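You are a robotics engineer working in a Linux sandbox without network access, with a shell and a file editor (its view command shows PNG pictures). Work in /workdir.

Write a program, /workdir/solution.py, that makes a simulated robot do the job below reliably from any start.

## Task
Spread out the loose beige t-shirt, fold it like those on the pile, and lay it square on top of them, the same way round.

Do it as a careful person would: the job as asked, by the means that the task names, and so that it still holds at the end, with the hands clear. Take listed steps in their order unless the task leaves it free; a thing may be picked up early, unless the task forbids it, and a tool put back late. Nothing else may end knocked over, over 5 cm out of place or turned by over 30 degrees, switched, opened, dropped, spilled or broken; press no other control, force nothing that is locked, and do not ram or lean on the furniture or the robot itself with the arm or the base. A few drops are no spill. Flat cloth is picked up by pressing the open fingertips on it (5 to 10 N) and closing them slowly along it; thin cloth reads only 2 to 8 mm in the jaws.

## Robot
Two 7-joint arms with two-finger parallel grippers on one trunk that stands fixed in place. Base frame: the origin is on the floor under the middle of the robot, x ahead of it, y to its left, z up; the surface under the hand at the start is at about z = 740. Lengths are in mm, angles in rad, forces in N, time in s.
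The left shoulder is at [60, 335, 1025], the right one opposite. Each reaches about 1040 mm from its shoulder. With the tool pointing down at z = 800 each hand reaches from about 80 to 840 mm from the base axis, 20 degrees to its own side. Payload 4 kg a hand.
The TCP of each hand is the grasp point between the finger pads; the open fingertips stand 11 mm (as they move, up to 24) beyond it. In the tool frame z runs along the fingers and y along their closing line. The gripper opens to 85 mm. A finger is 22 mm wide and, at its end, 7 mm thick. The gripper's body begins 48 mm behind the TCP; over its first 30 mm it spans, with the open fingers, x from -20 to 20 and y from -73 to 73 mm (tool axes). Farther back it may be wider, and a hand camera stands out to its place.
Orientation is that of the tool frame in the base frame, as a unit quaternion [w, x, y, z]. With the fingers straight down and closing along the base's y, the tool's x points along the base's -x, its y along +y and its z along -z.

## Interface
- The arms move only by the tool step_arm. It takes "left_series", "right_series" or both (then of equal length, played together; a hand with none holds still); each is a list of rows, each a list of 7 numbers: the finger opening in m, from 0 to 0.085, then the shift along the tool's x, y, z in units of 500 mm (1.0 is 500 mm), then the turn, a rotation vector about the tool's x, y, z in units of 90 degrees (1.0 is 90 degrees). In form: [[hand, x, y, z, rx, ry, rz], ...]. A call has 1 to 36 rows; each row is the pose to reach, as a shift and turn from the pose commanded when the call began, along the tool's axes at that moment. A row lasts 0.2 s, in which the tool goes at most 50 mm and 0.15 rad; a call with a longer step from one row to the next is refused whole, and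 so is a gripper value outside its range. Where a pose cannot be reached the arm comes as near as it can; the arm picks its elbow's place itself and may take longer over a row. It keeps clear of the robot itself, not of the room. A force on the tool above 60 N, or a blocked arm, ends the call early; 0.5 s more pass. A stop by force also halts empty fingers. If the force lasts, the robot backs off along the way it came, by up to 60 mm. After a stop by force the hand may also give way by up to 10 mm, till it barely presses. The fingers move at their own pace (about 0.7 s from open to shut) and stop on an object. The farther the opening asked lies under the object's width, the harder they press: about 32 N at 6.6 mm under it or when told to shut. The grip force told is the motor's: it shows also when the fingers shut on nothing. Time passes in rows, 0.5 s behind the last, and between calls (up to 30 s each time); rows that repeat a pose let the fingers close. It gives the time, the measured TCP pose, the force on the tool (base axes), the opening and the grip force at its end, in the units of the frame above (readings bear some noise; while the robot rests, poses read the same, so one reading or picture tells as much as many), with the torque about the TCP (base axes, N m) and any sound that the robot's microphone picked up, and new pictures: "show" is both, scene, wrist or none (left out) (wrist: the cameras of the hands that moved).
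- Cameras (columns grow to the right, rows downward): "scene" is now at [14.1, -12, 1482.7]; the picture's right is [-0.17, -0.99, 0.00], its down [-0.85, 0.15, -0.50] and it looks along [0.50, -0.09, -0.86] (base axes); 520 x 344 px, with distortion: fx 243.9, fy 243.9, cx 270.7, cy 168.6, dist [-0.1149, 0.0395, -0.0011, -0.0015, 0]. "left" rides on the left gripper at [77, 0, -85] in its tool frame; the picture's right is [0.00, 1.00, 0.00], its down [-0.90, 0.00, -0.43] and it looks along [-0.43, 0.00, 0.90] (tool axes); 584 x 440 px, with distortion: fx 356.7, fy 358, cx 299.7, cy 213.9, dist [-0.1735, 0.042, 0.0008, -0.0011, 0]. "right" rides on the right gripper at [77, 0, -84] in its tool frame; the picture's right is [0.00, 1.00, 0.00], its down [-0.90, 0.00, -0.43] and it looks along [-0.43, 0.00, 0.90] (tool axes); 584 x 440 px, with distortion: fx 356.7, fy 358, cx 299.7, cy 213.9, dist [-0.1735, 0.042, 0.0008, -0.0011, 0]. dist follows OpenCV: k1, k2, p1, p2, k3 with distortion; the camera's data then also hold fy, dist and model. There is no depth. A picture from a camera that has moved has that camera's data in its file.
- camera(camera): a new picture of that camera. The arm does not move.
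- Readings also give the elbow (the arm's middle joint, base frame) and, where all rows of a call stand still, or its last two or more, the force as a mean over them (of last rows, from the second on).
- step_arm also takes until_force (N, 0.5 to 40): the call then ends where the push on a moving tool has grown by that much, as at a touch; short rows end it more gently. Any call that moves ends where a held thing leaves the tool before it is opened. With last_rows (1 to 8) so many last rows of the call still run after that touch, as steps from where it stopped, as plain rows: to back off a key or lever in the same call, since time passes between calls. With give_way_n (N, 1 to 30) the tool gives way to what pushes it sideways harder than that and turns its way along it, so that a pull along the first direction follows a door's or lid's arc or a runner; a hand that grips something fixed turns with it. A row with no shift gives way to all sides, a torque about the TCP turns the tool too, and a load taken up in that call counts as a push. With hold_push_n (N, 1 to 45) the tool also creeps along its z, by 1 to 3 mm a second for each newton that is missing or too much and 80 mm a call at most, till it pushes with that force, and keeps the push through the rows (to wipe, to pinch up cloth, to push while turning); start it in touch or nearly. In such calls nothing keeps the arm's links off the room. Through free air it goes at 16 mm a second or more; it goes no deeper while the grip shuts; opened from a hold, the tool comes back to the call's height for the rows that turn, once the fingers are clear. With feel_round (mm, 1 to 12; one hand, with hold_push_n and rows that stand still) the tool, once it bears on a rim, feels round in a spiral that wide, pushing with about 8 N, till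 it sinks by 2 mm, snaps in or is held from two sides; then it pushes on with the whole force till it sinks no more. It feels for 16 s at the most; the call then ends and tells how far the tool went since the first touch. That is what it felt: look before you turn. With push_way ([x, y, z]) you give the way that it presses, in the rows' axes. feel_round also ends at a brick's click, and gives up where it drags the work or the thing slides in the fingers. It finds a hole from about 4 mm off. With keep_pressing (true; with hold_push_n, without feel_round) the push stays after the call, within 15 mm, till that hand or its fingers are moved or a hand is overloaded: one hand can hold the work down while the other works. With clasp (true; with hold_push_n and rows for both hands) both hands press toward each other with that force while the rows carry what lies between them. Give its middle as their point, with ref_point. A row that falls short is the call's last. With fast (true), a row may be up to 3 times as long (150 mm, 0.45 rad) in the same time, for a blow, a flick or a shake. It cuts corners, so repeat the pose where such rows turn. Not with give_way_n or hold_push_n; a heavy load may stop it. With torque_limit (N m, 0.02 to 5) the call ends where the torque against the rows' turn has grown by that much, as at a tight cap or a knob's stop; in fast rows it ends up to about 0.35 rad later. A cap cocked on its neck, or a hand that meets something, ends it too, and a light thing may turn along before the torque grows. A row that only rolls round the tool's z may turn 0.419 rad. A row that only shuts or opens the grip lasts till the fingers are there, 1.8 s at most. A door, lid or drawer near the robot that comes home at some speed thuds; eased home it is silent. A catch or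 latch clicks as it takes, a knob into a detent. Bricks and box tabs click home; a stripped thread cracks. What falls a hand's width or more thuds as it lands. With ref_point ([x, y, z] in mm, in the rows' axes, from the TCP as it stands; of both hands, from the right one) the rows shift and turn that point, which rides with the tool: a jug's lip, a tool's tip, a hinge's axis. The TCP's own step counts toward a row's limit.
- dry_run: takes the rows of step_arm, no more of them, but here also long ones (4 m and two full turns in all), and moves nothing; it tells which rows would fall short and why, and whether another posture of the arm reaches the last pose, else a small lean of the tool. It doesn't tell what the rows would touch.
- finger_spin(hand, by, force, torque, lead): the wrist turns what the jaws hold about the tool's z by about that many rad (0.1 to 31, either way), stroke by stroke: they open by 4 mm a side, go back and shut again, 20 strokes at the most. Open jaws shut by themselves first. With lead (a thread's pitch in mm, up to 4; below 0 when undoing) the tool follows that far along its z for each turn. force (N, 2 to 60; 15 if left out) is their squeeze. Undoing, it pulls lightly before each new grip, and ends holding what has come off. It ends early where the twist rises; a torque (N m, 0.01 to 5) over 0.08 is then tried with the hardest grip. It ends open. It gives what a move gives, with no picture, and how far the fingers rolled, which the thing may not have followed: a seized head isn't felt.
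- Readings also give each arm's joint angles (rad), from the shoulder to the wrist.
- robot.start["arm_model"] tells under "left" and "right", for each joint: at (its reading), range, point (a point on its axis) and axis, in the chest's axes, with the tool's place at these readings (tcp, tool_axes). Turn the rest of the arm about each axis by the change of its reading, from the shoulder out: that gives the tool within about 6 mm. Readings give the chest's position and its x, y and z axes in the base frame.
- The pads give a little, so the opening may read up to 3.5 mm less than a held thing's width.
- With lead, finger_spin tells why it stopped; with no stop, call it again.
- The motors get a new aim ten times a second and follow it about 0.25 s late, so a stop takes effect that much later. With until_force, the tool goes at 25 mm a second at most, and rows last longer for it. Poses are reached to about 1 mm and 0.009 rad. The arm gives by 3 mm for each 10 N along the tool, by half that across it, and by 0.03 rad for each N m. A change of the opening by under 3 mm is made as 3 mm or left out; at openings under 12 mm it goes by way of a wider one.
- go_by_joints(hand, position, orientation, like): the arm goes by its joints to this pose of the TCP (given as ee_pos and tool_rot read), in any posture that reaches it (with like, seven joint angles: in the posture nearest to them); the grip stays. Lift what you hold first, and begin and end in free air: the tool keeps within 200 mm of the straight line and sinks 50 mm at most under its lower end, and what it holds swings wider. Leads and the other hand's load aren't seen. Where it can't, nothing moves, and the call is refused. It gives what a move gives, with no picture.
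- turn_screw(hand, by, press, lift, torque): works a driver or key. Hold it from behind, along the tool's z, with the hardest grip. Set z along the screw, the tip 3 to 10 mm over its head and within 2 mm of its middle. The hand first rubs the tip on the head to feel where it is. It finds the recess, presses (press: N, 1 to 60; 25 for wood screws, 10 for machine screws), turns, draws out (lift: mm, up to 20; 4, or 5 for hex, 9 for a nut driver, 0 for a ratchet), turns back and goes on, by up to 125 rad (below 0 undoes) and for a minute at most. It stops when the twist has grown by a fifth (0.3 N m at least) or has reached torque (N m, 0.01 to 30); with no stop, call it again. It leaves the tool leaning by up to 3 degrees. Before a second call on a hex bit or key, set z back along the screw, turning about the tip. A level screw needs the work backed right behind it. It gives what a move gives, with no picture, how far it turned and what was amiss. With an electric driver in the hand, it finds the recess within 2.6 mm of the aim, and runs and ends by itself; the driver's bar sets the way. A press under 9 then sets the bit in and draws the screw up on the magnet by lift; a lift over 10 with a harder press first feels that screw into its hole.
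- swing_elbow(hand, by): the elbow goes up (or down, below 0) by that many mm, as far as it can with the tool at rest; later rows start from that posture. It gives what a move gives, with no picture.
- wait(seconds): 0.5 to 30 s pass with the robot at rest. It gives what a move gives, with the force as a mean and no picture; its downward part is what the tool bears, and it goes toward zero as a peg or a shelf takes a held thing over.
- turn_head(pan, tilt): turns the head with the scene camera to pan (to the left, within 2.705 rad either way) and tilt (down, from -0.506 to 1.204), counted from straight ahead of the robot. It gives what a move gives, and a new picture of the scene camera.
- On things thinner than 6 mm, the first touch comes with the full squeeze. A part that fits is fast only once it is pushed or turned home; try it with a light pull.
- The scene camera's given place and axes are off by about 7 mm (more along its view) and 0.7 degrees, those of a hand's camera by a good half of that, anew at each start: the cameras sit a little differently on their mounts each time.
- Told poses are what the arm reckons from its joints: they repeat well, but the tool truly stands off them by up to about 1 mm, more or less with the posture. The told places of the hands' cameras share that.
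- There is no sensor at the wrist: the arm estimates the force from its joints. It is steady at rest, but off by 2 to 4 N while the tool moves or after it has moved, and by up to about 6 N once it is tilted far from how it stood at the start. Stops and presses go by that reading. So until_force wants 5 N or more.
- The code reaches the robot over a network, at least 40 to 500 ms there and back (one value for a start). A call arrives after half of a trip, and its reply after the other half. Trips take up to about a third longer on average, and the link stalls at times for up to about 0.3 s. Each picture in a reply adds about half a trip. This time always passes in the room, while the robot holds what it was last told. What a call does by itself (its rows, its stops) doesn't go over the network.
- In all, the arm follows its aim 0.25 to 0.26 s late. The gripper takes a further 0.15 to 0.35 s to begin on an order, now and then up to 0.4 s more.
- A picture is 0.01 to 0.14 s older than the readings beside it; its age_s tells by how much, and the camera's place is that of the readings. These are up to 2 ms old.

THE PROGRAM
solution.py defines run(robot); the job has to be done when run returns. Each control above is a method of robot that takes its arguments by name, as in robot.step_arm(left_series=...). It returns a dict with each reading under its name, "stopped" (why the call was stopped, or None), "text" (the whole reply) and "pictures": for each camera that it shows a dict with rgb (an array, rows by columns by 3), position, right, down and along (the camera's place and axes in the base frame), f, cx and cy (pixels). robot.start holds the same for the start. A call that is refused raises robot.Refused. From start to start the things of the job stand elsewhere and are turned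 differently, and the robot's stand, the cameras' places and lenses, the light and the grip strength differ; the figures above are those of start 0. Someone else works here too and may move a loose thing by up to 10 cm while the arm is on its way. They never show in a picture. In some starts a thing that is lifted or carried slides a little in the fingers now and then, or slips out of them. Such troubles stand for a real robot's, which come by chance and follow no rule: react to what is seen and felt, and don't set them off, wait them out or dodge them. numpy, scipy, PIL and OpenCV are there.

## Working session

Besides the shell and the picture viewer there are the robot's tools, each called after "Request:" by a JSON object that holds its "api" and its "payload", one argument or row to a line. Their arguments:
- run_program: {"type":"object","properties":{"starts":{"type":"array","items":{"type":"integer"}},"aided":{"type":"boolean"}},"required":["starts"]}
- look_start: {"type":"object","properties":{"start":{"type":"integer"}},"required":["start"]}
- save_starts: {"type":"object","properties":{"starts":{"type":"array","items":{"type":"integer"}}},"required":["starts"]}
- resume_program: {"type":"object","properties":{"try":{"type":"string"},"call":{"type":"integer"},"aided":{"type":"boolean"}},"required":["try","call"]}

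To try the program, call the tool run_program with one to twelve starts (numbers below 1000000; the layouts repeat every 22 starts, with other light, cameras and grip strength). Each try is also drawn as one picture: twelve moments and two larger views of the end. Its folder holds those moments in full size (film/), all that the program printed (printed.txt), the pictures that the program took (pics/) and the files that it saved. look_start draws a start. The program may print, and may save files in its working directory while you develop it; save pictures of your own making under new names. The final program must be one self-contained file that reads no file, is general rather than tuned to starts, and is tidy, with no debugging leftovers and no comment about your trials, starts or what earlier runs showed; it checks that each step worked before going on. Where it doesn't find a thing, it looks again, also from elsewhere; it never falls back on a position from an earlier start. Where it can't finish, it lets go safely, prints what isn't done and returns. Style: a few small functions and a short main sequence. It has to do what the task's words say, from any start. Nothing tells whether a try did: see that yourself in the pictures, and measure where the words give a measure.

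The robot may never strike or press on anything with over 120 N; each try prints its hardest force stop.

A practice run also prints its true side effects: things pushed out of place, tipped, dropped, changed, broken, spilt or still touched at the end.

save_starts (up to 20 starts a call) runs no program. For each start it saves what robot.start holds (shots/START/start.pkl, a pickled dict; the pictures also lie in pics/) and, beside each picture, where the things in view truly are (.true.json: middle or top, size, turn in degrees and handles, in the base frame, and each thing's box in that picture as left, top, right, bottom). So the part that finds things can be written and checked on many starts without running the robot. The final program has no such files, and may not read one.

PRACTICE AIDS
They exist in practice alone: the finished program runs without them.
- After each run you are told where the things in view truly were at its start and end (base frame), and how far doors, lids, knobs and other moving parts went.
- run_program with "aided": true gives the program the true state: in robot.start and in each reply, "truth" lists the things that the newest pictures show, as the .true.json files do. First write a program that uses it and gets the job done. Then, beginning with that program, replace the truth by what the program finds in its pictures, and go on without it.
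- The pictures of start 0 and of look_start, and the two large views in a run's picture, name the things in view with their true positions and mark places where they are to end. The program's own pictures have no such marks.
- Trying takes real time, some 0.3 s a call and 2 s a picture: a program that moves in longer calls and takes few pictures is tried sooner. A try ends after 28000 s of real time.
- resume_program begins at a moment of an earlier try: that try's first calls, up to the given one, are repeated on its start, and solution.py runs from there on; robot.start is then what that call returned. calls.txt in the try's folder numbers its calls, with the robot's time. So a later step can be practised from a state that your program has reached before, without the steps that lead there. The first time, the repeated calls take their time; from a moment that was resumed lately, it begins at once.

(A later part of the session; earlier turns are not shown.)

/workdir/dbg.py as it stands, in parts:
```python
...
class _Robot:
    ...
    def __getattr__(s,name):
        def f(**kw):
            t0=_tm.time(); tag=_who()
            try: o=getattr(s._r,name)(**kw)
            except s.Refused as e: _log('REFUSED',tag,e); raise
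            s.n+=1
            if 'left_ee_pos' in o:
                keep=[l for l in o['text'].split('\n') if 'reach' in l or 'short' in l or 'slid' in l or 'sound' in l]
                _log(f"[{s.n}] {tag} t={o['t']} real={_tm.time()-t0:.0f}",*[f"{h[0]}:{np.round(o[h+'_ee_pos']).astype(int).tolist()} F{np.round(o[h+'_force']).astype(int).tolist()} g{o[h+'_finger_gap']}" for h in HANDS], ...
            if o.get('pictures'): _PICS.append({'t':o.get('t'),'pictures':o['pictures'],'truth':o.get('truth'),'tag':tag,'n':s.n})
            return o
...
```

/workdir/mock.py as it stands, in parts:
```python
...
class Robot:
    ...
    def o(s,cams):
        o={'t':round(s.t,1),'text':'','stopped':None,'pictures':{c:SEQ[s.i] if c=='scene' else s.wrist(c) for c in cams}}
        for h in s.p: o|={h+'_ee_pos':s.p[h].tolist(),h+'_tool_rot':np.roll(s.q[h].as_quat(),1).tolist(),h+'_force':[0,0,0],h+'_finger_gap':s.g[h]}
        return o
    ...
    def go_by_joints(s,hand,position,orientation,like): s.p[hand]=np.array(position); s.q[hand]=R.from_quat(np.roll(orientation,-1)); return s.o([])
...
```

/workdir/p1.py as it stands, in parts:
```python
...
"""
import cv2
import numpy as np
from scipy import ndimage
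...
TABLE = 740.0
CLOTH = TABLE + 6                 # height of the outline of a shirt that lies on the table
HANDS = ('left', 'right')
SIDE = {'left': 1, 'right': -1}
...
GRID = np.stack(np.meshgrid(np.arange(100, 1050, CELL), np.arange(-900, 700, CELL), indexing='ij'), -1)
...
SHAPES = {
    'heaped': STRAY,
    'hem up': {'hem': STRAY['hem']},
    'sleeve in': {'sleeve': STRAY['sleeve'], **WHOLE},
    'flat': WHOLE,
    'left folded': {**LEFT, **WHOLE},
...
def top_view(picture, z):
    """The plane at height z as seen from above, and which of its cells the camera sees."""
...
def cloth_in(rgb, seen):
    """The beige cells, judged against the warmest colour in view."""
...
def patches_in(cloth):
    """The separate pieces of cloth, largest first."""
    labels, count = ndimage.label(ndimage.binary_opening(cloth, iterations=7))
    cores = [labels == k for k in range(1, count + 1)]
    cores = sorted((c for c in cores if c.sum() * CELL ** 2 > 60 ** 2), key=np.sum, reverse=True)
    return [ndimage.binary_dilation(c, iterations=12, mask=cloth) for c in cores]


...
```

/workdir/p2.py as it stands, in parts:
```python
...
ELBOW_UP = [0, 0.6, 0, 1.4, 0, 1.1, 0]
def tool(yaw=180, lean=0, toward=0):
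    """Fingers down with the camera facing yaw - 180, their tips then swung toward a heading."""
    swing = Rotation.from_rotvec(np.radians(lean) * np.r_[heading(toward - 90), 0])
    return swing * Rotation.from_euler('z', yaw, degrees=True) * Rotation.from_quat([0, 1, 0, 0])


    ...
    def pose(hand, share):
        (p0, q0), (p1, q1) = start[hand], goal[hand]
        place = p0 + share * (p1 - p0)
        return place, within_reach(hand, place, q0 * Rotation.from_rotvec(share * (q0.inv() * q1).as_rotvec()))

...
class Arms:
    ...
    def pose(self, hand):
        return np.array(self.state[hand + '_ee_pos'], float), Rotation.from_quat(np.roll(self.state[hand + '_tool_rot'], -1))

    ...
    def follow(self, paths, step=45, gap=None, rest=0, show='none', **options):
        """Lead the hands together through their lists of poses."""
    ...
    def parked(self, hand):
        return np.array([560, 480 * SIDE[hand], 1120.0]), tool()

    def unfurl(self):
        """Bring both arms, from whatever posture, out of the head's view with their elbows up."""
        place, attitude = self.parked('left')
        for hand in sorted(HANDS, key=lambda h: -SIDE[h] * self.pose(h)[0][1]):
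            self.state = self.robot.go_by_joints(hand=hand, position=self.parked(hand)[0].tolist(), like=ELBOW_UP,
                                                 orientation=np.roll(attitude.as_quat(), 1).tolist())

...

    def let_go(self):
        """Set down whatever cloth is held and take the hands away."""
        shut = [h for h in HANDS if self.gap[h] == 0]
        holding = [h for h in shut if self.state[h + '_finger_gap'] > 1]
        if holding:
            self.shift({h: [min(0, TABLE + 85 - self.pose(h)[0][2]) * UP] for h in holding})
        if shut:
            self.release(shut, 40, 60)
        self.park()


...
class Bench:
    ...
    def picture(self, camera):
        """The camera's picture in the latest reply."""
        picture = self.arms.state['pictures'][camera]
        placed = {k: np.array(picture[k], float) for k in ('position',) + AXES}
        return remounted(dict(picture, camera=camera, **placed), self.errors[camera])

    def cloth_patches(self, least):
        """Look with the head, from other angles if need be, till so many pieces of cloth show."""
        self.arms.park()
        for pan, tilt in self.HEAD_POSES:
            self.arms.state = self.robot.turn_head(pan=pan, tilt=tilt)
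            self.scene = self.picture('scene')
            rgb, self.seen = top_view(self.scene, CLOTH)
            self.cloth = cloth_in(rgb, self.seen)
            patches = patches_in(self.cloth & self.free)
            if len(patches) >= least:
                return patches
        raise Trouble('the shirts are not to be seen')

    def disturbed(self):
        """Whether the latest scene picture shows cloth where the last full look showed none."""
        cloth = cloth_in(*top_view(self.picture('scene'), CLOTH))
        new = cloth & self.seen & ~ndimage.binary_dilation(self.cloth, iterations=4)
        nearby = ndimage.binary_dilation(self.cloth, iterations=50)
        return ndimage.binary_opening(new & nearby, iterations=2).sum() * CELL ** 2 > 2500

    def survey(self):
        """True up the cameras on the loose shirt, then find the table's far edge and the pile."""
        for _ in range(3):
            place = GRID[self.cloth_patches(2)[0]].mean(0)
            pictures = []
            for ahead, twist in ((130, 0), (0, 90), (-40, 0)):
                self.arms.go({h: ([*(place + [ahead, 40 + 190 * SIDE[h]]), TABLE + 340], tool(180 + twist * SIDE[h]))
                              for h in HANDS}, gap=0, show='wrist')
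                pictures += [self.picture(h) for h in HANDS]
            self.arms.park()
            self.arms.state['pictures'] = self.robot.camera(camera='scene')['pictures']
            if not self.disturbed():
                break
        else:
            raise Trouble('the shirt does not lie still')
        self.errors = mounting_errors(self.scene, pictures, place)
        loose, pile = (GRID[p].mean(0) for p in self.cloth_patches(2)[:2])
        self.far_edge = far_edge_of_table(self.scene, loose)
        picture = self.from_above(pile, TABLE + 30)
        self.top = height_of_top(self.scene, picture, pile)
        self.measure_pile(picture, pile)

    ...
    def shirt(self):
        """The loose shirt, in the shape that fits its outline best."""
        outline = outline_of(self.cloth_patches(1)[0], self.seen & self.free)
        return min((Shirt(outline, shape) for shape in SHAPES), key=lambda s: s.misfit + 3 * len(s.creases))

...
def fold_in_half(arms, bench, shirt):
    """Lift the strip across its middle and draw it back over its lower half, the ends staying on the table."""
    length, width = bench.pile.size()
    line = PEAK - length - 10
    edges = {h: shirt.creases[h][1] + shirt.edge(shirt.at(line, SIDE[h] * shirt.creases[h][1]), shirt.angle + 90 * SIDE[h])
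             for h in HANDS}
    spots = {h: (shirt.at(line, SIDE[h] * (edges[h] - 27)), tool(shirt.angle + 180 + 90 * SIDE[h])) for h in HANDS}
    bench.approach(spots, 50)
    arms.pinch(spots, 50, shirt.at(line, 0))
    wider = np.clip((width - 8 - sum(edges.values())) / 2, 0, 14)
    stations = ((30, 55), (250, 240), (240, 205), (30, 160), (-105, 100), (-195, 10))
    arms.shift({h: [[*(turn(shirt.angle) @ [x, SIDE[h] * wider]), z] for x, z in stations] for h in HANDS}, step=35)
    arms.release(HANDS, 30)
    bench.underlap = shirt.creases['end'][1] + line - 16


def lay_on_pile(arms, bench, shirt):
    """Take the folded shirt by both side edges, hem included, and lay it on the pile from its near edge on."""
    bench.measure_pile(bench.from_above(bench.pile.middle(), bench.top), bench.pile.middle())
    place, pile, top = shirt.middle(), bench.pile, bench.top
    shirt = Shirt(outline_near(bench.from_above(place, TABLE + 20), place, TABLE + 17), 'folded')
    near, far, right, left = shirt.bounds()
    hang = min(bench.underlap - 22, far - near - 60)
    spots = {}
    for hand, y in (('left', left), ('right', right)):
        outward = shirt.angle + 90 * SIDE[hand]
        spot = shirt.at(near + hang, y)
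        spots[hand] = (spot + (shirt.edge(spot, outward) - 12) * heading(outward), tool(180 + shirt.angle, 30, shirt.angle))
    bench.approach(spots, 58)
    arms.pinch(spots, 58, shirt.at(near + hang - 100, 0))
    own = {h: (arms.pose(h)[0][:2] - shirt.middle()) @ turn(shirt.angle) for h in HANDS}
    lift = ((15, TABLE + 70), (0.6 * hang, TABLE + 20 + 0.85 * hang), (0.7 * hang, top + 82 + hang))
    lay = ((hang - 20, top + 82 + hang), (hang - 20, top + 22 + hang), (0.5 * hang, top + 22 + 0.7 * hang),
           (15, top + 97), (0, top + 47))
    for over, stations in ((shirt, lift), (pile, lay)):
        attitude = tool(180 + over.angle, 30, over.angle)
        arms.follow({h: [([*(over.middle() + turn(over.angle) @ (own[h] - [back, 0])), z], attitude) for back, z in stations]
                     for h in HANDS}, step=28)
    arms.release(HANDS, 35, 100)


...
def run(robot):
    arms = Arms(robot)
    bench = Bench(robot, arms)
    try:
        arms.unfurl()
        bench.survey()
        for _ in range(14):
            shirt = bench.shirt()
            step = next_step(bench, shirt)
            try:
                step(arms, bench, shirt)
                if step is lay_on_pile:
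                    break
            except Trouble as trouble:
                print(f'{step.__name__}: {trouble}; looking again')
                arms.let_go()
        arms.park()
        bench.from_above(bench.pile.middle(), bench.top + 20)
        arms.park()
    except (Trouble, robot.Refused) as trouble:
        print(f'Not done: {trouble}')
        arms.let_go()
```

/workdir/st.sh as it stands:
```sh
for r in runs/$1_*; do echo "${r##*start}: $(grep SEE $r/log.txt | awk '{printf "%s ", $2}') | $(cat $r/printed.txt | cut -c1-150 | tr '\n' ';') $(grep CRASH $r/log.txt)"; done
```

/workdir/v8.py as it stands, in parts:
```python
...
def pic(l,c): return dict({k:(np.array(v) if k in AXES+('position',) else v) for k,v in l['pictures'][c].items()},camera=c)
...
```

```bash
cd /workdir && cat mock.py; python - <<'E'
import pickle
s=pickle.load(open('shots/0/start.pkl','rb'))
print([k for k in s.keys()])
for j in s['arm_model']['right']['joints'] if 'joints' in s['arm_model']['right'] else [s['arm_model']['right']]: print(j)
E
```

```text
# kinematic stand-in: checks row limits and python errors; draws its pictures from logged scene pictures
import pickle,sys,os,numpy as np,cv2
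from scipy.spatial.transform import Rotation as R
import lib
ld=lambda r:[l for l in pickle.load(open(f'/workdir/runs/{r}/log.pkl','rb')) if l['pictures']]
A=ld('016_start5'); B=ld('018_start5'); sc=lambda L,t,i=0:[l for l in L if l['tag']==t and 'scene' in l['pictures']][i]['pictures']['scene']
SEQ=[sc(A,'head')]*3+[sc(A,'dragged'),sc(A,'sleeve'),sc(A,'unfolded'),sc(A,'spread'),sc(A,'folded'),sc(A,'folded',1),sc(B,'half'),sc(B,'end')]
W=[l for l in A if 'right' in l['pictures']][0]['pictures']['right']
class Robot:
    class Refused(Exception): pass
    def __init__(s):
        s.p={'left':np.array([524,146,994.]),'right':np.array([464,-282,1026.])}; s.q={h:R.from_quat([0,1,0,0]) for h in s.p}; s.g={h:85 for h in s.p}; s.i=-1; s.t=0; s.start=s.o([])
    def wrist(s,h):
        q=s.q[h]; P=dict(W,position=s.p[h]+q.apply([77,0,-85]),right=q.apply([0,1,0]),down=q.apply([-.903,0,-.43]),along=q.apply([-.43,0,.903]),dist=[0]*5)
        v,u=np.mgrid[:440,:584]; d=((u-P['cx'])/P['f'])[...,None]*P['right']+((v-P['cy'])/P['fy'])[...,None]*P['down']+P['along']
        z=768 if s.p[h][1]<-300 else 746; X=P['position']+d*((z-P['position'][2])/np.minimum(d[...,2:],-.01)); S=SEQ[s.i]; a,b=lib.project(S,X)
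        return dict(P,rgb=cv2.remap(S['rgb'],a.astype('f4'),b.astype('f4'),cv2.INTER_LINEAR))
    def o(s,cams):
        o={'t':round(s.t,1),'text':'','stopped':None,'pictures':{c:SEQ[s.i] if c=='scene' else s.wrist(c) for c in cams}}
        for h in s.p: o|={h+'_ee_pos':s.p[h].tolist(),h+'_tool_rot':np.roll(s.q[h].as_quat(),1).tolist(),h+'_force':[0,0,0],h+'_finger_gap':s.g[h]}
        return o
    def step_arm(s,show='none',**kw):
        import json; json.dumps(kw); H=[h for h in s.p if h+'_series' in kw]; assert len({len(kw[h+'_series']) for h in H})==1
        for h in H:
            rows=np.array(kw[h+'_series'],float); assert 1<=len(rows)<=36 and (rows[:,0]>=0).all() and (rows[:,0]<=.085).all()
            X=np.vstack([[0,0,0],rows[:,1:4]*500]); Q=R.from_rotvec(np.vstack([[0,0,0],rows[:,4:]*np.pi/2]))
            assert np.linalg.norm(np.diff(X,axis=0),axis=1).max()<=50 and (Q[:-1].inv()*Q[1:]).magnitude().max()<=.15,('long row',h)
            s.p[h]=s.p[h]+s.q[h].apply(X[-1]); s.q[h]=s.q[h]*Q[-1]; s.g[h]=rows[-1,0]*1000 or (4 if 'hold_push_n' in kw or s.g[h]==4 else 0)
        s.t+=.2*len(rows)+.6
        return s.o({'none':[],'scene':['scene'],'wrist':H,'both':['scene']+H}[show])
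    def go_by_joints(s,hand,position,orientation,like): s.p[hand]=np.array(position); s.q[hand]=R.from_quat(np.roll(orientation,-1)); return s.o([])
    def turn_head(s,pan,tilt): s.i=min(s.i+1,len(SEQ)-1); return s.o(['scene'])
    def camera(s,camera): return {'pictures':s.o([camera])['pictures']}
os.makedirs('/tmp/m',exist_ok=True); os.chdir('/tmp/m'); sys.path.insert(0,'/workdir')
import solution; solution.run(Robot())
['stopped', 'text', 't', 'left_ee_pos', 'left_tool_rot', 'left_force', 'left_moment', 'left_finger_gap', 'left_gripper_force', 'left_joint angles', 'left_elbow', 'right_ee_pos', 'right_tool_rot', 'right_force', 'right_moment', 'right_finger_gap', 'right_gripper_force', 'right_joint angles', 'right_elbow', 'chest position', 'chest axes', 'head pan, tilt', 'pictures', 'arm_model']
{'at': [-0.72082, 0.67335, -1.46817, 1.59541, 0.67195, 1.48685, 2.35637], 'range': [[-3.05433, 3.05433], [-2.19911, 2.19911], [-3.05433, 3.05433], [0.03491, 2.53073], [-3.05433, 3.05433], [-2.04204, 2.04204], [-3.05433, 3.05433]], 'point': [[60.0, -330.0, -128.4], [56.5, -334.0, 0.0], [150.8, -425.4, 164.5], [246.1, -508.2, 332.9], [389.7, -357.7, 319.5], [464.3, -282.9, 310.7], [464.2, -282.7, 143.2]], 'axis': [[0.0, 0.0, 1.0], [0.66, 0.7513, 0.0], [-0.4685, 0.4116, -0.7817], [-0.5166, 0.5902, 0.6203], [-0.7049, -0.7044, 0.0832], [-0.7068, 0.7074, 0.0], [-0.0005, -0.0005, 1.0]], 'slides': [False, False, False, False, False, False, False], 'tcp': [464.3, -282.6, 1.2], 'tool_axes': [[-1.0, 0.0001, -0.0005], [0.0001, 1.0, 0.0005], [0.0005, 0.0005, -1.0]]}
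```

```bash
cd /workdir && cat > v12.py <<'E'
from v8 import *
def shifted(before,now):
    a,b=(np.dstack(np.gradient(ndimage.gaussian_filter(c.astype(np.float32),2))) for c in (now,before))
    m=cv2.matchTemplate(np.pad(a,((60,60),(60,60),(0,0))),b,cv2.TM_CCORR)
    return m[60,60]/m.max(), m[60,60]/(b**2).sum()
res={}
for r in sorted(glob.glob('runs/021_*')):
    L=[l for l in pickle.load(open(r+'/log.pkl','rb')) if 'scene' in l['pictures']]
    last=None;done=set()
    for l in L:
        c=cloth_in(*top_view(pic(l,'scene'),CLOTH))
        if l['tag'] in SHAPES or 'cloth_patches' in l['tag']:
            free=GRID[...,1]>-330 if 'cloth_patches' not in l['tag'] else True
            last=patches_in(c)[0] if l['tag']!='folded' else patches_in(c&free)[0]; shp=l['tag']
        elif (l['tag'],shp) not in done:
            done.add((l['tag'],shp))
            res.setdefault((l['tag'],shp),[]).append([*shifted(last,c),shifted(np.roll(last,8,0),c)[0],shifted(np.roll(last,8,1),c)[0],shifted(np.roll(last,40,0),c)[0]])
np.set_printoptions(precision=2)
for k,v in res.items(): print(k,len(v),np.min(v,0)[:2],np.max(v,0)[2:])
E
python v12.py
```

```text
('survey', 'survey.cloth_patches') 10 [1. 1.] [0.21 0.42 0.  ]
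('slide.approach.hover', 'heaped') 10 [1.  0.9] [0.21 0.45 0.04]
('turn_out_sleeve.approach.hover', 'heaped') 8 [1.   0.88] [0.18 0.49 0.01]
('turn_down_hem.approach.hover', 'hem up') 7 [1.   0.83] [0.11 0.48 0.04]
('slide.approach.hover', 'flat') 7 [1.   0.96] [0.36 0.4  0.2 ]
('fold_side.approach.hover', 'flat') 2 [1.   0.62] [0.35 0.47 0.16]
('fold_side.approach.hover', 'left folded') 2 [1.   0.67] [0.36 0.41 0.15]
('fold_in_half.approach.hover', 'strip') 2 [1.   0.61] [0.54 0.49 0.39]
('lay_on_pile.approach.hover', 'folded') 2 [1.   0.81] [0.54 0.41 0.38]
```

```bash
cd /workdir && python - <<'E'
import re
s=open('p2.py').read()
def rep(a,b):
    global s
    assert s.count(a)==1,(s.count(a),a); s=s.replace(a,b)
rep(s[s.index("    def unfurl(self):"):s.index("    def let_go(self):")],'''    def unfurl(self, hands):
        """Bring the arms, from whatever posture, out of the head's view with their elbows up."""
        for hand in sorted(hands, key=lambda h: -SIDE[h] * self.pose(h)[0][1]):
            place, attitude = self.parked(hand)
            self.state = self.robot.go_by_joints(hand=hand, position=place.tolist(), like=ELBOW_UP,
                                                 orientation=np.roll(attitude.as_quat(), 1).tolist())

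    def park(self):
        """Take the hands up and out of the head's view, the nearer one first."""
        for hand in sorted(HANDS, key=lambda h: self.pose(h)[0][0]):
            place, attitude = self.pose(hand)
            if np.linalg.norm(place - self.parked(hand)[0]) > 20:
                above = np.r_[place[:2], max(place[2], TABLE + 180)]
                for rising in (attitude, tool()):
                    with suppress(Trouble):
                        self.follow({hand: [(above, rising), self.parked(hand)]})
                        break
                self.unfurl([hand])

''')
rep("        arms.unfurl()\n","        arms.unfurl(HANDS)\n")
rep(s[s.index("    def disturbed(self):"):s.index("    def survey(self):")],'''    def latest_cloth(self):
        return cloth_in(*top_view(self.picture('scene'), CLOTH))

    def disturbed(self):
        """Whether the shirt's edges, where the arms leave them in view, have shifted since the last full look."""
        now, before = (np.dstack(np.gradient(ndimage.gaussian_filter(c.astype(np.float32), 2)))
                       for c in (self.latest_cloth(), self.patch))
        match = cv2.matchTemplate(np.pad(now, ((60, 60), (60, 60), (0, 0))), before, cv2.TM_CCORR)
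        return match[60, 60] < 0.8 * match.max()

''')
rep('''            rgb, self.seen = top_view(self.scene, CLOTH)
            self.cloth = cloth_in(rgb, self.seen)
            patches = patches_in(self.cloth & self.free)
            if len(patches) >= least:
                return patches
''','''            rgb, self.seen = top_view(self.scene, CLOTH)
            patches = patches_in(cloth_in(rgb, self.seen) & self.free)
            if len(patches) >= least:
                self.patch = patches[0]
                return patches
''')
rep("    bench.underlap = shirt.creases['end'][1] + line - 16\n","")
rep("    hang = min(bench.underlap - 22, far - near - 60)\n","    hang = -85 - near\n")
rep('''    lift = ((15, TABLE + 70), (0.6 * hang, TABLE + 20 + 0.85 * hang), (0.7 * hang, top + 82 + hang))''',
'''    lift = ((15, TABLE + 70), (0.6 * hang, TABLE + 20 + 0.85 * hang), (0.7 * hang, top + 140 + hang))''')
rep('''                     for h in HANDS}, step=28)
''','''                     for h in HANDS}, step=28, show='both' if over is shirt else 'none')
''')
open('p2.py','w').write(s)
s=open('p1.py').read()
rep('import cv2\n','from contextlib import suppress\n\nimport cv2\n')
open('p1.py','w').write(s)
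s=open('dbg.py').read()
rep("""g{o[h+'_finger_gap']}" for h in HANDS]""","""g{o[h+'_finger_gap']} J{np.round(o.get(h+'_joint angles',[0]*7),1)[[0,2,4,6]].tolist()}" for h in HANDS]""")
open('dbg.py','w').write(s)
E
cat p1.py p2.py dbg.py > solution.py; python mock.py; grep -c . /tmp/m/log.txt; grep -A12 CRASH /tmp/m/log.txt; grep SEE /tmp/m/log.txt | cut -c1-60; tail -2 /tmp/m/log.txt
```

```text
129
SEE heaped 4.1 [613.7  20.9] 0.8 {'hem': 333, 'sleeve': 172}
SEE heaped 4.8 [821.5   5.7] -1.3 {'hem': 331, 'sleeve': 185
SEE hem up 8.0 [826.5  -0.9] 2.9 {'hem': 326} far 900.0 top 
SEE flat 7.2 [813.1 -19.3] 0.6 {'end': 631} far 900.0 top 76
SEE flat 6.5 [839.8 -12.5] 1.1 {'end': 660} far 900.0 top 76
SEE left folded 4.4 [840.5  -7.4] 0.6 {'left': 130, 'end': 6
SEE strip 5.6 [840.3  -7.5] 0.8 {'left': 128, 'right': 143, 
SEE folded 4.3 [640.   -6.1] 0.5 {'left': 134, 'right': 159,
[121] park t=201.8 real=0 l:[560, 480, 1120] F[0, 0, 0] g35.0 J[0, 0, 0, 0] r:[560, -480, 1120] F[0, 0, 0] g0 J[0, 0, 0, 0] 
[122] park.unfurl t=201.8 real=0 l:[560, 480, 1120] F[0, 0, 0] g35.0 J[0, 0, 0, 0] r:[560, -480, 1120] F[0, 0, 0] g0 J[0, 0, 0, 0] 
```

Request:
{"api": "run_program", "payload": {
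  "starts": [22,23,24,25,26,27,28,29,30,31,32,33]
}}

```text
start 22: the program ran to its end; ended at 331 s after 123 calls; force stops 0; side effects: none; picture: runs/022_start22/film.png
truly, at the start (base frame, mm): beige t-shirt middle [467.0, -50.0, 745.0], its own corners (two of the hem, then the upper outer ends) [[486.0, 284.0, 748.0], [712.0, -158.0, 742.0], [431.0, -213.0, 752.0], [531.0, 272.0, 741.0]], the middle of its top edge [656.0, -93.0, 742.0], 54% lying open; folded beige t-shirt middle [469.0, -594.0, 769.0], turned -89.0 degrees; folded beige t-shirt middle [486.0, -589.0, 749.0], turned -91.0 degrees; blue laundry tote middle [745.0, 450.0, 782.0], turned 0.0 degrees
truly, at the end (base frame, mm): beige t-shirt middle [459.0, -599.0, 792.0], its own corners (two of the hem, then the upper outer ends) [[563.0, -500.0, 784.0], [587.0, -661.0, 781.0], [533.0, -540.0, 794.0], [509.0, -633.0, 798.0]], the middle of its top edge [615.0, -605.0, 781.0], 27% lying open; folded beige t-shirt middle [469.0, -594.0, 769.0], turned -89.0 degrees; folded beige t-shirt middle [486.0, -589.0, 749.0], turned -91.0 degrees; blue laundry tote middle [745.0, 450.0, 782.0], turned 0.0 degrees

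start 23: the program ran to its end; ended at 358 s after 128 calls; force stops 0; side effects: none; picture: runs/022_start23/film.png
truly, at the start (base frame, mm): beige t-shirt middle [452.0, 80.0, 745.0], its own corners (two of the hem, then the upper outer ends) [[456.0, 414.0, 748.0], [702.0, -17.0, 742.0], [423.0, -85.0, 752.0], [502.0, 404.0, 741.0]], the middle of its top edge [643.0, 45.0, 742.0], 54% lying open; blue laundry tote middle [695.0, 600.0, 782.0], turned 0.0 degrees; folded beige t-shirt middle [419.0, -444.0, 769.0], turned -89.0 degrees
truly, at the end (base frame, mm): beige t-shirt middle [376.0, -451.0, 796.0], its own corners (two of the hem, then the upper outer ends) [[429.0, -470.0, 787.0], [480.0, -567.0, 782.0], [346.0, -514.0, 784.0], [321.0, -306.0, 773.0]], the middle of its top edge [562.0, -443.0, 781.0], 29% lying open; folded beige t-shirt middle [419.0, -444.0, 769.0], turned -89.0 degrees; folded beige t-shirt middle [436.0, -439.0, 749.0], turned -91.0 degrees; blue laundry tote middle [695.0, 600.0, 782.0], turned 0.0 degrees

start 24: the program ran to its end; ended at 332 s after 122 calls; force stops 0; side effects: none; picture: runs/022_start24/film.png
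truly, at the start (base frame, mm): beige t-shirt middle [466.0, 31.0, 745.0], its own corners (two of the hem, then the upper outer ends) [[445.0, 365.0, 748.0], [722.0, -47.0, 742.0], [449.0, -135.0, 752.0], [491.0, 358.0, 741.0]], the middle of its top edge [658.0, 11.0, 742.0], 54% lying open
truly, at the end (base frame, mm): beige t-shirt middle [377.0, -508.0, 797.0], its own corners (two of the hem, then the upper outer ends) [[398.0, -507.0, 781.0], [451.0, -596.0, 781.0], [329.0, -610.0, 785.0], [334.0, -345.0, 750.0]], the middle of its top edge [550.0, -498.0, 781.0], 29% lying open; folded beige t-shirt middle [419.0, -494.0, 769.0], turned -89.0 degrees; blue laundry tote middle [695.0, 550.0, 782.0], turned 0.0 degrees; folded beige t-shirt middle [436.0, -489.0, 749.0], turned -91.0 degrees

start 25: the program ran to its end; ended at 167 s after 75 calls; force stops 0; side effects: none; picture: runs/022_start25/film.png
truly, at the start (base frame, mm): beige t-shirt middle [502.0, 20.0, 745.0], its own corners (two of the hem, then the upper outer ends) [[522.0, 354.0, 748.0], [747.0, -88.0, 742.0], [465.0, -143.0, 752.0], [567.0, 342.0, 741.0]], the middle of its top edge [691.0, -23.0, 742.0], 54% lying open; folded beige t-shirt middle [469.0, -494.0, 769.0], turned -89.0 degrees; folded beige t-shirt middle [486.0, -489.0, 749.0], turned -91.0 degrees
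truly, at the end (base frame, mm): beige t-shirt middle [404.0, -49.0, 752.0], its own corners (two of the hem, then the upper outer ends) [[361.0, 55.0, 754.0], [243.0, -276.0, 742.0], [644.0, -250.0, 756.0], [270.0, 211.0, 741.0]], the middle of its top edge [568.0, 109.0, 742.0], 51% lying open; folded beige t-shirt middle [469.0, -494.0, 769.0], turned -89.0 degrees; folded beige t-shirt middle [486.0, -489.0, 749.0], turned -91.0 degrees; blue laundry tote middle [745.0, 550.0, 782.0], turned 0.0 degrees
Not done: the shirt lies in a shape that I cannot work from

start 26: the program ran to its end; ended at 361 s after 122 calls; force stops 0; side effects: none; picture: runs/022_start26/film.png
truly, at the start (base frame, mm): beige t-shirt middle [511.0, 1.0, 745.0], its own corners (two of the hem, then the upper outer ends) [[524.0, 335.0, 748.0], [759.0, -103.0, 742.0], [478.0, -163.0, 752.0], [570.0, 323.0, 741.0]], the middle of its top edge [701.0, -39.0, 742.0], 54% lying open; folded beige t-shirt middle [419.0, -494.0, 769.0], turned -89.0 degrees; folded beige t-shirt middle [436.0, -489.0, 749.0], turned -91.0 degrees
truly, at the end (base frame, mm): beige t-shirt middle [376.0, -511.0, 797.0], its own corners (two of the hem, then the upper outer ends) [[429.0, -555.0, 781.0], [452.0, -626.0, 780.0], [345.0, -617.0, 785.0], [332.0, -345.0, 748.0]], the middle of its top edge [554.0, -503.0, 781.0], 28% lying open; folded beige t-shirt middle [419.0, -494.0, 769.0], turned -89.0 degrees; blue laundry tote middle [695.0, 550.0, 782.0], turned 0.0 degrees; folded beige t-shirt middle [436.0, -489.0, 749.0], turned -91.0 degrees

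start 27: the program ran to its end; ended at 385 s after 158 calls; force stops 0; side effects: none; picture: runs/022_start27/film.png
truly, at the start (base frame, mm): beige t-shirt middle [422.0, 51.0, 745.0], its own corners (two of the hem, then the upper outer ends) [[431.0, 385.0, 748.0], [670.0, -50.0, 742.0], [390.0, -113.0, 752.0], [476.0, 374.0, 741.0]], the middle of its top edge [612.0, 13.0, 742.0], 54% lying open; folded beige t-shirt middle [419.0, -494.0, 769.0], turned -89.0 degrees; folded beige t-shirt middle [436.0, -489.0, 749.0], turned -91.0 degrees
truly, at the end (base frame, mm): beige t-shirt middle [653.0, 16.0, 745.0], its own corners (two of the hem, then the upper outer ends) [[639.0, 358.0, 749.0], [874.0, -71.0, 742.0], [752.0, -361.0, 746.0], [669.0, 340.0, 741.0]], the middle of its top edge [823.0, -5.0, 742.0], 54% lying open; folded beige t-shirt middle [419.0, -494.0, 769.0], turned -89.0 degrees; blue laundry tote middle [695.0, 550.0, 782.0], turned 0.0 degrees; folded beige t-shirt middle [436.0, -489.0, 749.0], turned -91.0 degrees

start 28: the program ran to its end; ended at 329 s after 122 calls; force stops 0; side effects: none; picture: runs/022_start28/film.png
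truly, at the start (base frame, mm): beige t-shirt middle [465.0, 42.0, 745.0], its own corners (two of the hem, then the upper outer ends) [[479.0, 376.0, 748.0], [712.0, -62.0, 742.0], [432.0, -122.0, 752.0], [524.0, 365.0, 741.0]], the middle of its top edge [655.0, 2.0, 742.0], 54% lying open; folded beige t-shirt middle [419.0, -494.0, 769.0], turned -89.0 degrees; folded beige t-shirt middle [436.0, -489.0, 749.0], turned -91.0 degrees
truly, at the end (base frame, mm): beige t-shirt middle [376.0, -510.0, 795.0], its own corners (two of the hem, then the upper outer ends) [[337.0, -525.0, 781.0], [462.0, -632.0, 784.0], [331.0, -614.0, 794.0], [345.0, -347.0, 743.0]], the middle of its top edge [571.0, -484.0, 781.0], 31% lying open; folded beige t-shirt middle [419.0, -494.0, 769.0], turned -89.0 degrees; blue laundry tote middle [695.0, 550.0, 782.0], turned 0.0 degrees; folded beige t-shirt middle [436.0, -489.0, 749.0], turned -91.0 degrees

start 29: the program ran to its end; ended at 375 s after 128 calls; force stops 0; side effects: none; picture: runs/022_start29/film.png
truly, at the start (base frame, mm): beige t-shirt middle [485.0, 54.0, 745.0], its own corners (two of the hem, then the upper outer ends) [[532.0, 385.0, 748.0], [721.0, -74.0, 742.0], [436.0, -106.0, 752.0], [576.0, 369.0, 741.0]], the middle of its top edge [670.0, -5.0, 742.0], 54% lying open; folded beige t-shirt middle [419.0, -494.0, 769.0], turned -89.0 degrees; folded beige t-shirt middle [436.0, -489.0, 749.0], turned -91.0 degrees
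truly, at the end (base frame, mm): beige t-shirt middle [370.0, -514.0, 795.0], its own corners (two of the hem, then the upper outer ends) [[386.0, -550.0, 780.0], [444.0, -650.0, 767.0], [318.0, -603.0, 784.0], [328.0, -389.0, 780.0]], the middle of its top edge [547.0, -493.0, 781.0], 30% lying open; folded beige t-shirt middle [419.0, -494.0, 769.0], turned -89.0 degrees; blue laundry tote middle [695.0, 550.0, 782.0], turned 0.0 degrees; folded beige t-shirt middle [436.0, -489.0, 749.0], turned -91.0 degrees

start 30: the program ran to its end; ended at 354 s after 122 calls; force stops 0; side effects: none; picture: runs/022_start30/film.png
truly, at the start (base frame, mm): beige t-shirt middle [439.0, 9.0, 745.0], its own corners (two of the hem, then the upper outer ends) [[472.0, 342.0, 748.0], [680.0, -109.0, 742.0], [396.0, -153.0, 752.0], [517.0, 327.0, 741.0]], the middle of its top edge [626.0, -42.0, 742.0], 54% lying open; folded beige t-shirt middle [419.0, -494.0, 769.0], turned -89.0 degrees; folded beige t-shirt middle [436.0, -489.0, 749.0], turned -91.0 degrees
truly, at the end (base frame, mm): beige t-shirt middle [372.0, -512.0, 798.0], its own corners (two of the hem, then the upper outer ends) [[390.0, -514.0, 781.0], [439.0, -628.0, 781.0], [336.0, -579.0, 785.0], [332.0, -387.0, 780.0]], the middle of its top edge [577.0, -482.0, 781.0], 29% lying open; folded beige t-shirt middle [419.0, -494.0, 769.0], turned -89.0 degrees; blue laundry tote middle [695.0, 550.0, 782.0], turned 0.0 degrees; folded beige t-shirt middle [436.0, -489.0, 749.0], turned -91.0 degrees

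start 31: the program ran to its end; ended at 334 s after 128 calls; force stops 0; side effects: none; picture: runs/022_start31/film.png
truly, at the start (base frame, mm): beige t-shirt middle [461.0, 156.0, 745.0], its own corners (two of the hem, then the upper outer ends) [[478.0, 490.0, 748.0], [707.0, 50.0, 742.0], [426.0, -7.0, 752.0], [523.0, 478.0, 741.0]], the middle of its top edge [650.0, 114.0, 742.0], 54% lying open; folded beige t-shirt middle [419.0, -394.0, 769.0], turned -89.0 degrees; folded beige t-shirt middle [436.0, -389.0, 749.0], turned -91.0 degrees; blue laundry tote middle [695.0, 650.0, 782.0], turned 0.0 degrees
truly, at the end (base frame, mm): beige t-shirt middle [374.0, -354.0, 797.0], its own corners (two of the hem, then the upper outer ends) [[458.0, -250.0, 763.0], [348.0, -146.0, 742.0], [333.0, -535.0, 779.0], [337.0, -299.0, 784.0]], the middle of its top edge [555.0, -389.0, 781.0], 31% lying open; folded beige t-shirt middle [419.0, -394.0, 769.0], turned -89.0 degrees; folded beige t-shirt middle [436.0, -389.0, 749.0], turned -91.0 degrees; blue laundry tote middle [695.0, 650.0, 782.0], turned 0.0 degrees

start 32: the program ran to its end; ended at 352 s after 134 calls; force stops 0; side effects: none; picture: runs/022_start32/film.png
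truly, at the start (base frame, mm): beige t-shirt middle [464.0, 48.0, 745.0], its own corners (two of the hem, then the upper outer ends) [[535.0, 375.0, 748.0], [689.0, -97.0, 742.0], [402.0, -107.0, 752.0], [578.0, 356.0, 741.0]], the middle of its top edge [644.0, -24.0, 742.0], 54% lying open; folded beige t-shirt middle [419.0, -494.0, 769.0], turned -89.0 degrees; folded beige t-shirt middle [436.0, -489.0, 749.0], turned -91.0 degrees
truly, at the end (base frame, mm): beige t-shirt middle [386.0, -459.0, 791.0], its own corners (two of the hem, then the upper outer ends) [[478.0, -296.0, 757.0], [537.0, -672.0, 742.0], [446.0, -396.0, 798.0], [404.0, -482.0, 792.0]], the middle of its top edge [482.0, -421.0, 781.0], 30% lying open; folded beige t-shirt middle [419.0, -494.0, 769.0], turned -89.0 degrees; blue laundry tote middle [695.0, 550.0, 782.0], turned 0.0 degrees; folded beige t-shirt middle [436.0, -489.0, 749.0], turned -91.0 degrees

start 33: the program ran to its end; ended at 355 s after 136 calls; force stops 0; side effects: none; picture: runs/022_start33/film.png
truly, at the start (base frame, mm): beige t-shirt middle [466.0, -101.0, 745.0], its own corners (two of the hem, then the upper outer ends) [[487.0, 233.0, 748.0], [711.0, -210.0, 742.0], [429.0, -264.0, 752.0], [532.0, 220.0, 741.0]], the middle of its top edge [655.0, -145.0, 742.0], 54% lying open; folded beige t-shirt middle [469.0, -594.0, 769.0], turned -89.0 degrees; folded beige t-shirt middle [486.0, -589.0, 749.0], turned -91.0 degrees
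truly, at the end (base frame, mm): beige t-shirt middle [452.0, -599.0, 793.0], its own corners (two of the hem, then the upper outer ends) [[586.0, -508.0, 794.0], [577.0, -638.0, 790.0], [520.0, -555.0, 795.0], [484.0, -627.0, 786.0]], the middle of its top edge [620.0, -606.0, 781.0], 29% lying open; folded beige t-shirt middle [469.0, -594.0, 769.0], turned -89.0 degrees; folded beige t-shirt middle [486.0, -589.0, 749.0], turned -91.0 degrees; blue laundry tote middle [745.0, 450.0, 782.0], turned 0.0 degrees
lay_on_pile: stopped in row 1 (left hand): the held thing left the tool; the commanded pose is now the measured one; looking again
```

```bash
cd /workdir; sh st.sh 022 | cut -c1-260; python tg.py 22 "from_above:right:0" p-290,260,-240,340 1.7 6; cp pics/s.png pics/s2.png; python tg.py 22 "lay_on_pile.from_above:right:1" 60,540,-230,230 1.4 6; cp pics/s.png pics/s1.png
```

```text
22: heaped heaped hem flat flat left strip folded  |  
23: heaped heaped hem flat flat right strip folded  |  
24: heaped heaped hem flat flat left strip folded  |  
25: heaped heaped hem left  | Not done: the shirt lies in a shape that I cannot work from; 
26: heaped heaped hem flat flat left strip folded  |  
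27: heaped heaped hem hem hem hem hem hem hem hem hem hem hem hem  |  
28: heaped heaped hem flat flat left strip folded  |  
29: heaped heaped hem flat flat left strip folded  |  
30: heaped heaped hem flat flat left strip folded  |  
31: heaped heaped hem flat flat right strip folded  |  
32: heaped heaped hem flat flat left strip folded  |  
33: heaped heaped hem flat flat left strip folded folded  | lay_on_pile: stopped in row 1 (left hand): the held thing left the tool; the commanded pose is now the measured one; looking again; 
```

View /workdir/pics/s2.png

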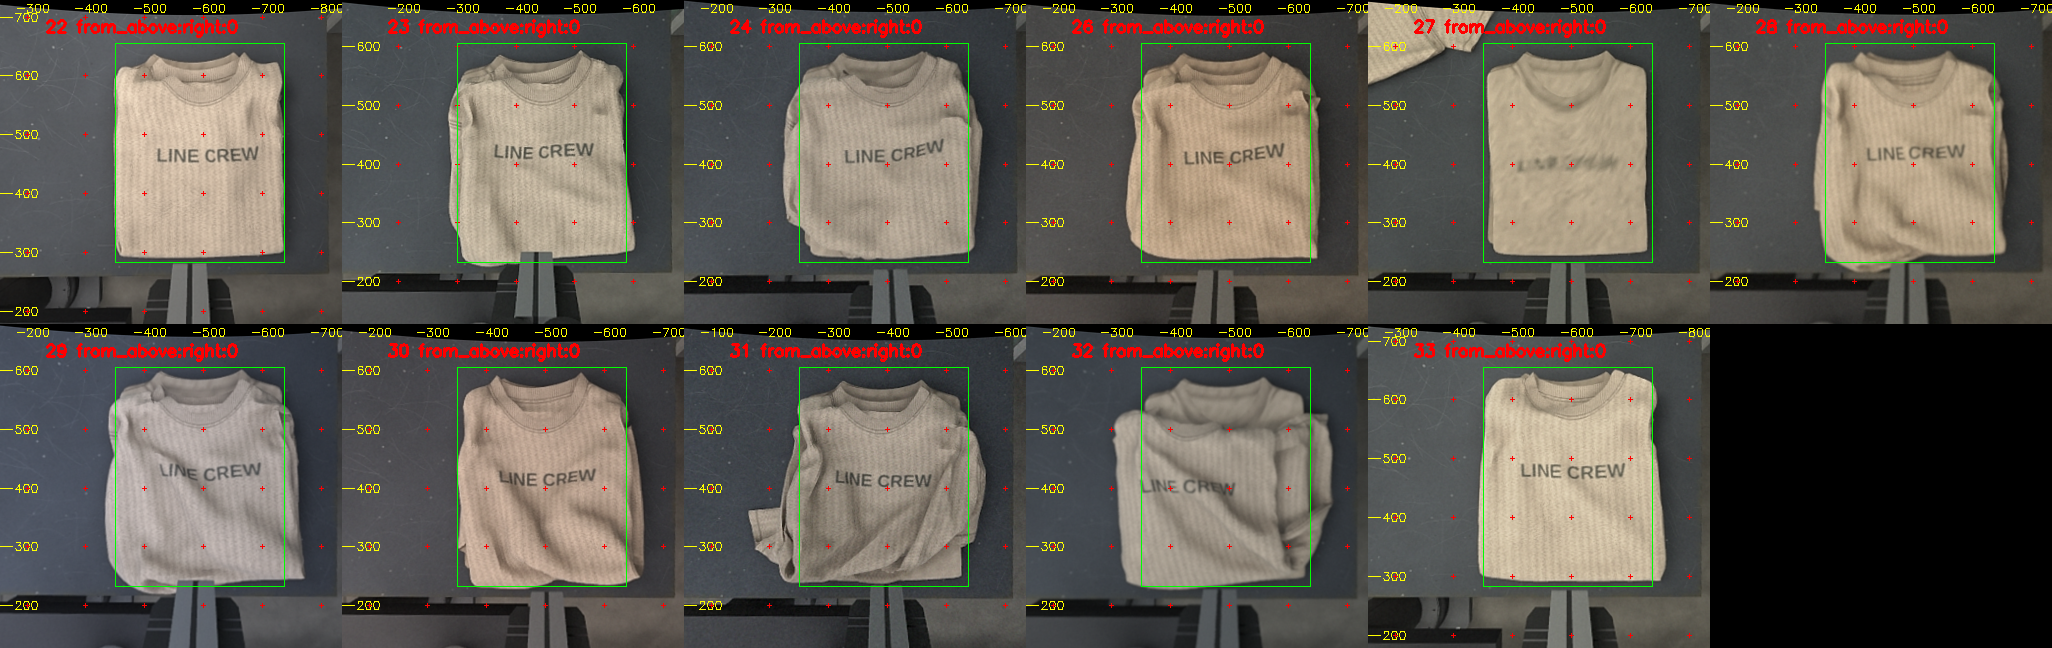

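View /workdir/pics/s1.png

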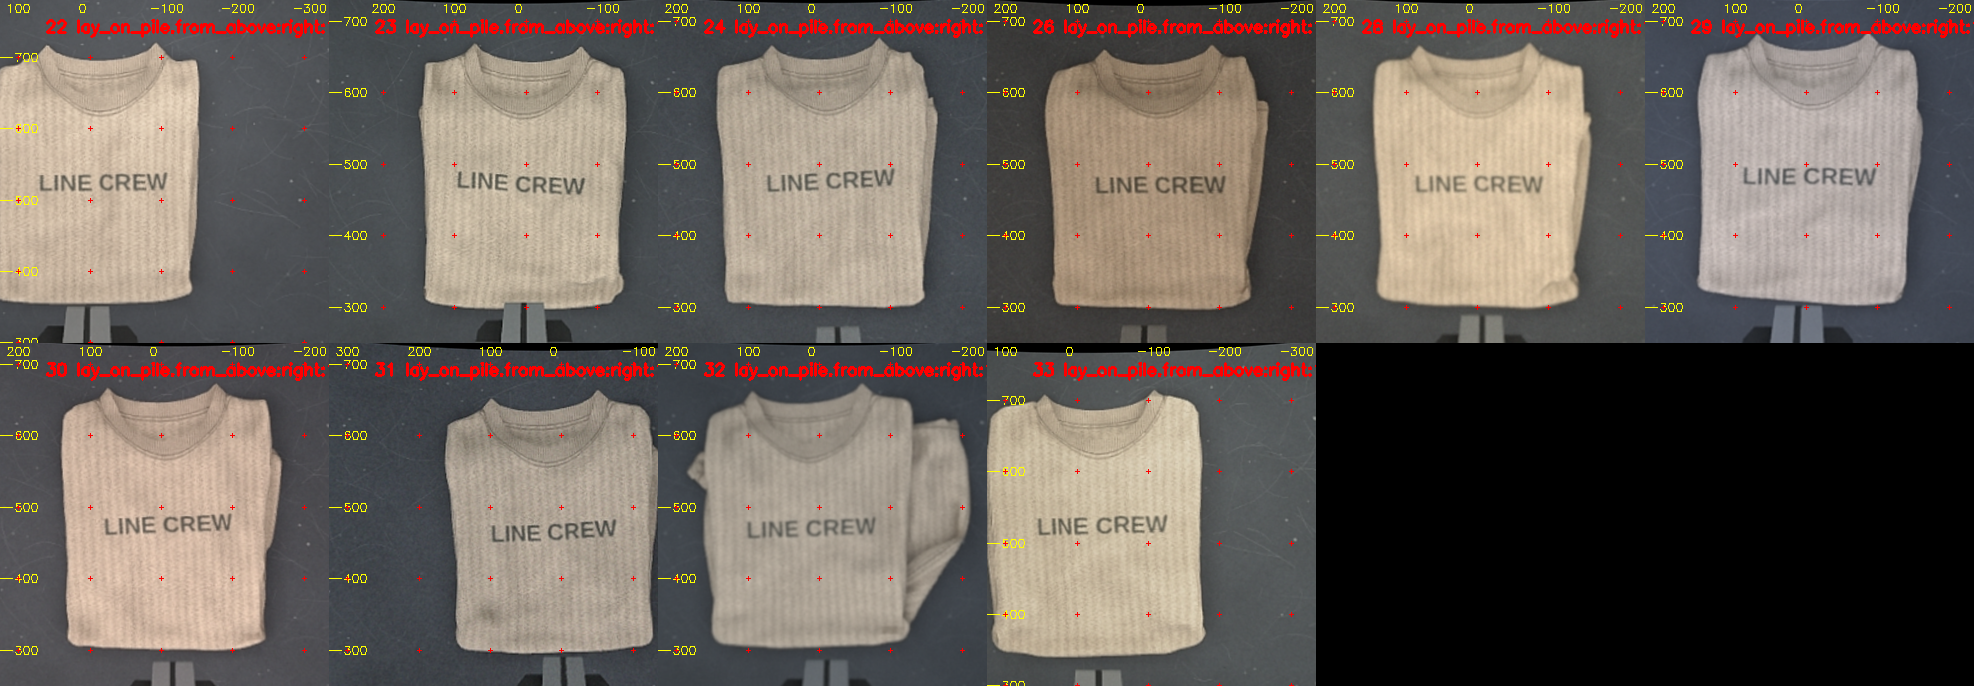

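```bash
cd /workdir && for k in 22 24 30; do grep -E "lay_on_pile(.pinch.grip| t=|.release.grip)" runs/022_start$k/log.txt | cut -c1-330; done; python tg.py 22 "lay_on_pile:scene:0,lay_on_pile:left:0,lay_on_pile:right:0" raw 1.3 3 22,24,30
```

```text
[111] lay_on_pile.pinch.grip t=291.6 real=61 l:[609, 114, 774] F[-3, -4, 12] g5.3 J[0.7, 0.3, 0.2, -0.7] r:[605, -135, 773] F[0, 8, 11] g6.1 J[0.7, 0.4, 1.0, -1.6] 
[112] lay_on_pile t=295.7 real=74 l:[443, 113, 1142] F[-1, 1, 0] g4.6 J[1.3, 0.6, 0.4, -0.8] r:[440, -131, 1141] F[0, 5, -2] g5.7 J[0.6, -0.2, 0.4, -0.9] 
[113] lay_on_pile t=303.7 real=104 l:[522, -462, 864] F[-3, 0, 1] g4.2 J[1.3, 0.4, 0.2, -1.3] r:[522, -716, 869] F[-1, 3, 1] g5.7 J[1.6, 2.1, 0.7, 0.3] 
[114] lay_on_pile t=304.7 real=16 l:[537, -463, 817] F[-2, 1, 3] g4.2 J[1.2, 0.4, 0.2, -1.3] r:[539, -714, 818] F[-2, 2, 5] g5.7 J[1.7, 2.2, 0.8, 0.3] 
[115] lay_on_pile.release.grip t=306.9 real=45 l:[537, -463, 815] F[-2, 2, 2] g35.3 J[1.2, 0.4, 0.2, -1.3] r:[538, -713, 816] F[0, 1, 0] g35.7 J[1.7, 2.2, 0.8, 0.3] 
[111] lay_on_pile.pinch.grip t=293.3 real=111 l:[555, 121, 773] F[0, -4, 9] g4.0 J[0.8, 0.4, 0.2, -0.9] r:[560, -140, 772] F[-1, 7, 9] g6.0 J[0.3, -0.2, 2.0, -2.4] 
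[112] lay_on_pile t=297.4 real=68 l:[384, 114, 1149] F[0, -1, -1] g4.0 J[1.8, 0.8, 0.6, -1.2] r:[390, -142, 1150] F[-2, 5, -2] g4.4 J[0.3, -0.4, 0.3, -0.8] 
[113] lay_on_pile t=305.3 real=112 l:[489, -363, 812] F[0, -2, 2] g3.6 J[1.3, 0.4, 0.1, -1.3] r:[490, -627, 818] F[0, 3, 2] g4.4 J[1.7, 2.3, 1.0, -0.0] 
[114] lay_on_pile.release.grip t=307.2 real=26 l:[489, -363, 812] F[2, 3, 0] g34.8 J[1.3, 0.4, 0.1, -1.3] r:[490, -627, 818] F[0, 0, 0] g35.2 J[1.7, 2.3, 1.0, -0.0] 
[111] lay_on_pile.pinch.grip t=310.9 real=102 l:[560, 120, 772] F[0, -8, 10] g5.9 J[0.8, 0.4, 0.3, -0.9] r:[562, -144, 772] F[0, 4, 10] g5.6 J[0.4, -0.2, 2.0, -2.4] 
[112] lay_on_pile t=315.1 real=70 l:[386, 114, 1150] F[0, -6, -1] g5.2 J[1.7, 0.7, 0.5, -1.1] r:[388, -142, 1149] F[0, 3, 0] g3.5 J[0.4, -0.4, 0.3, -0.8] 
[113] lay_on_pile t=323.4 real=107 l:[491, -366, 811] F[-1, -7, 2] g5.2 J[1.3, 0.4, 0.2, -1.3] r:[490, -631, 815] F[-2, 6, 5] g3.8 J[1.7, 2.2, 1.1, -0.1] 
[114] lay_on_pile.release.grip t=326.2 real=35 l:[490, -368, 812] F[-1, -2, 0] g34.6 J[1.3, 0.4, 0.2, -1.3] r:[490, -628, 816] F[1, -2, 2] g34.6 J[1.7, 2.2, 1.1, -0.1] 
```

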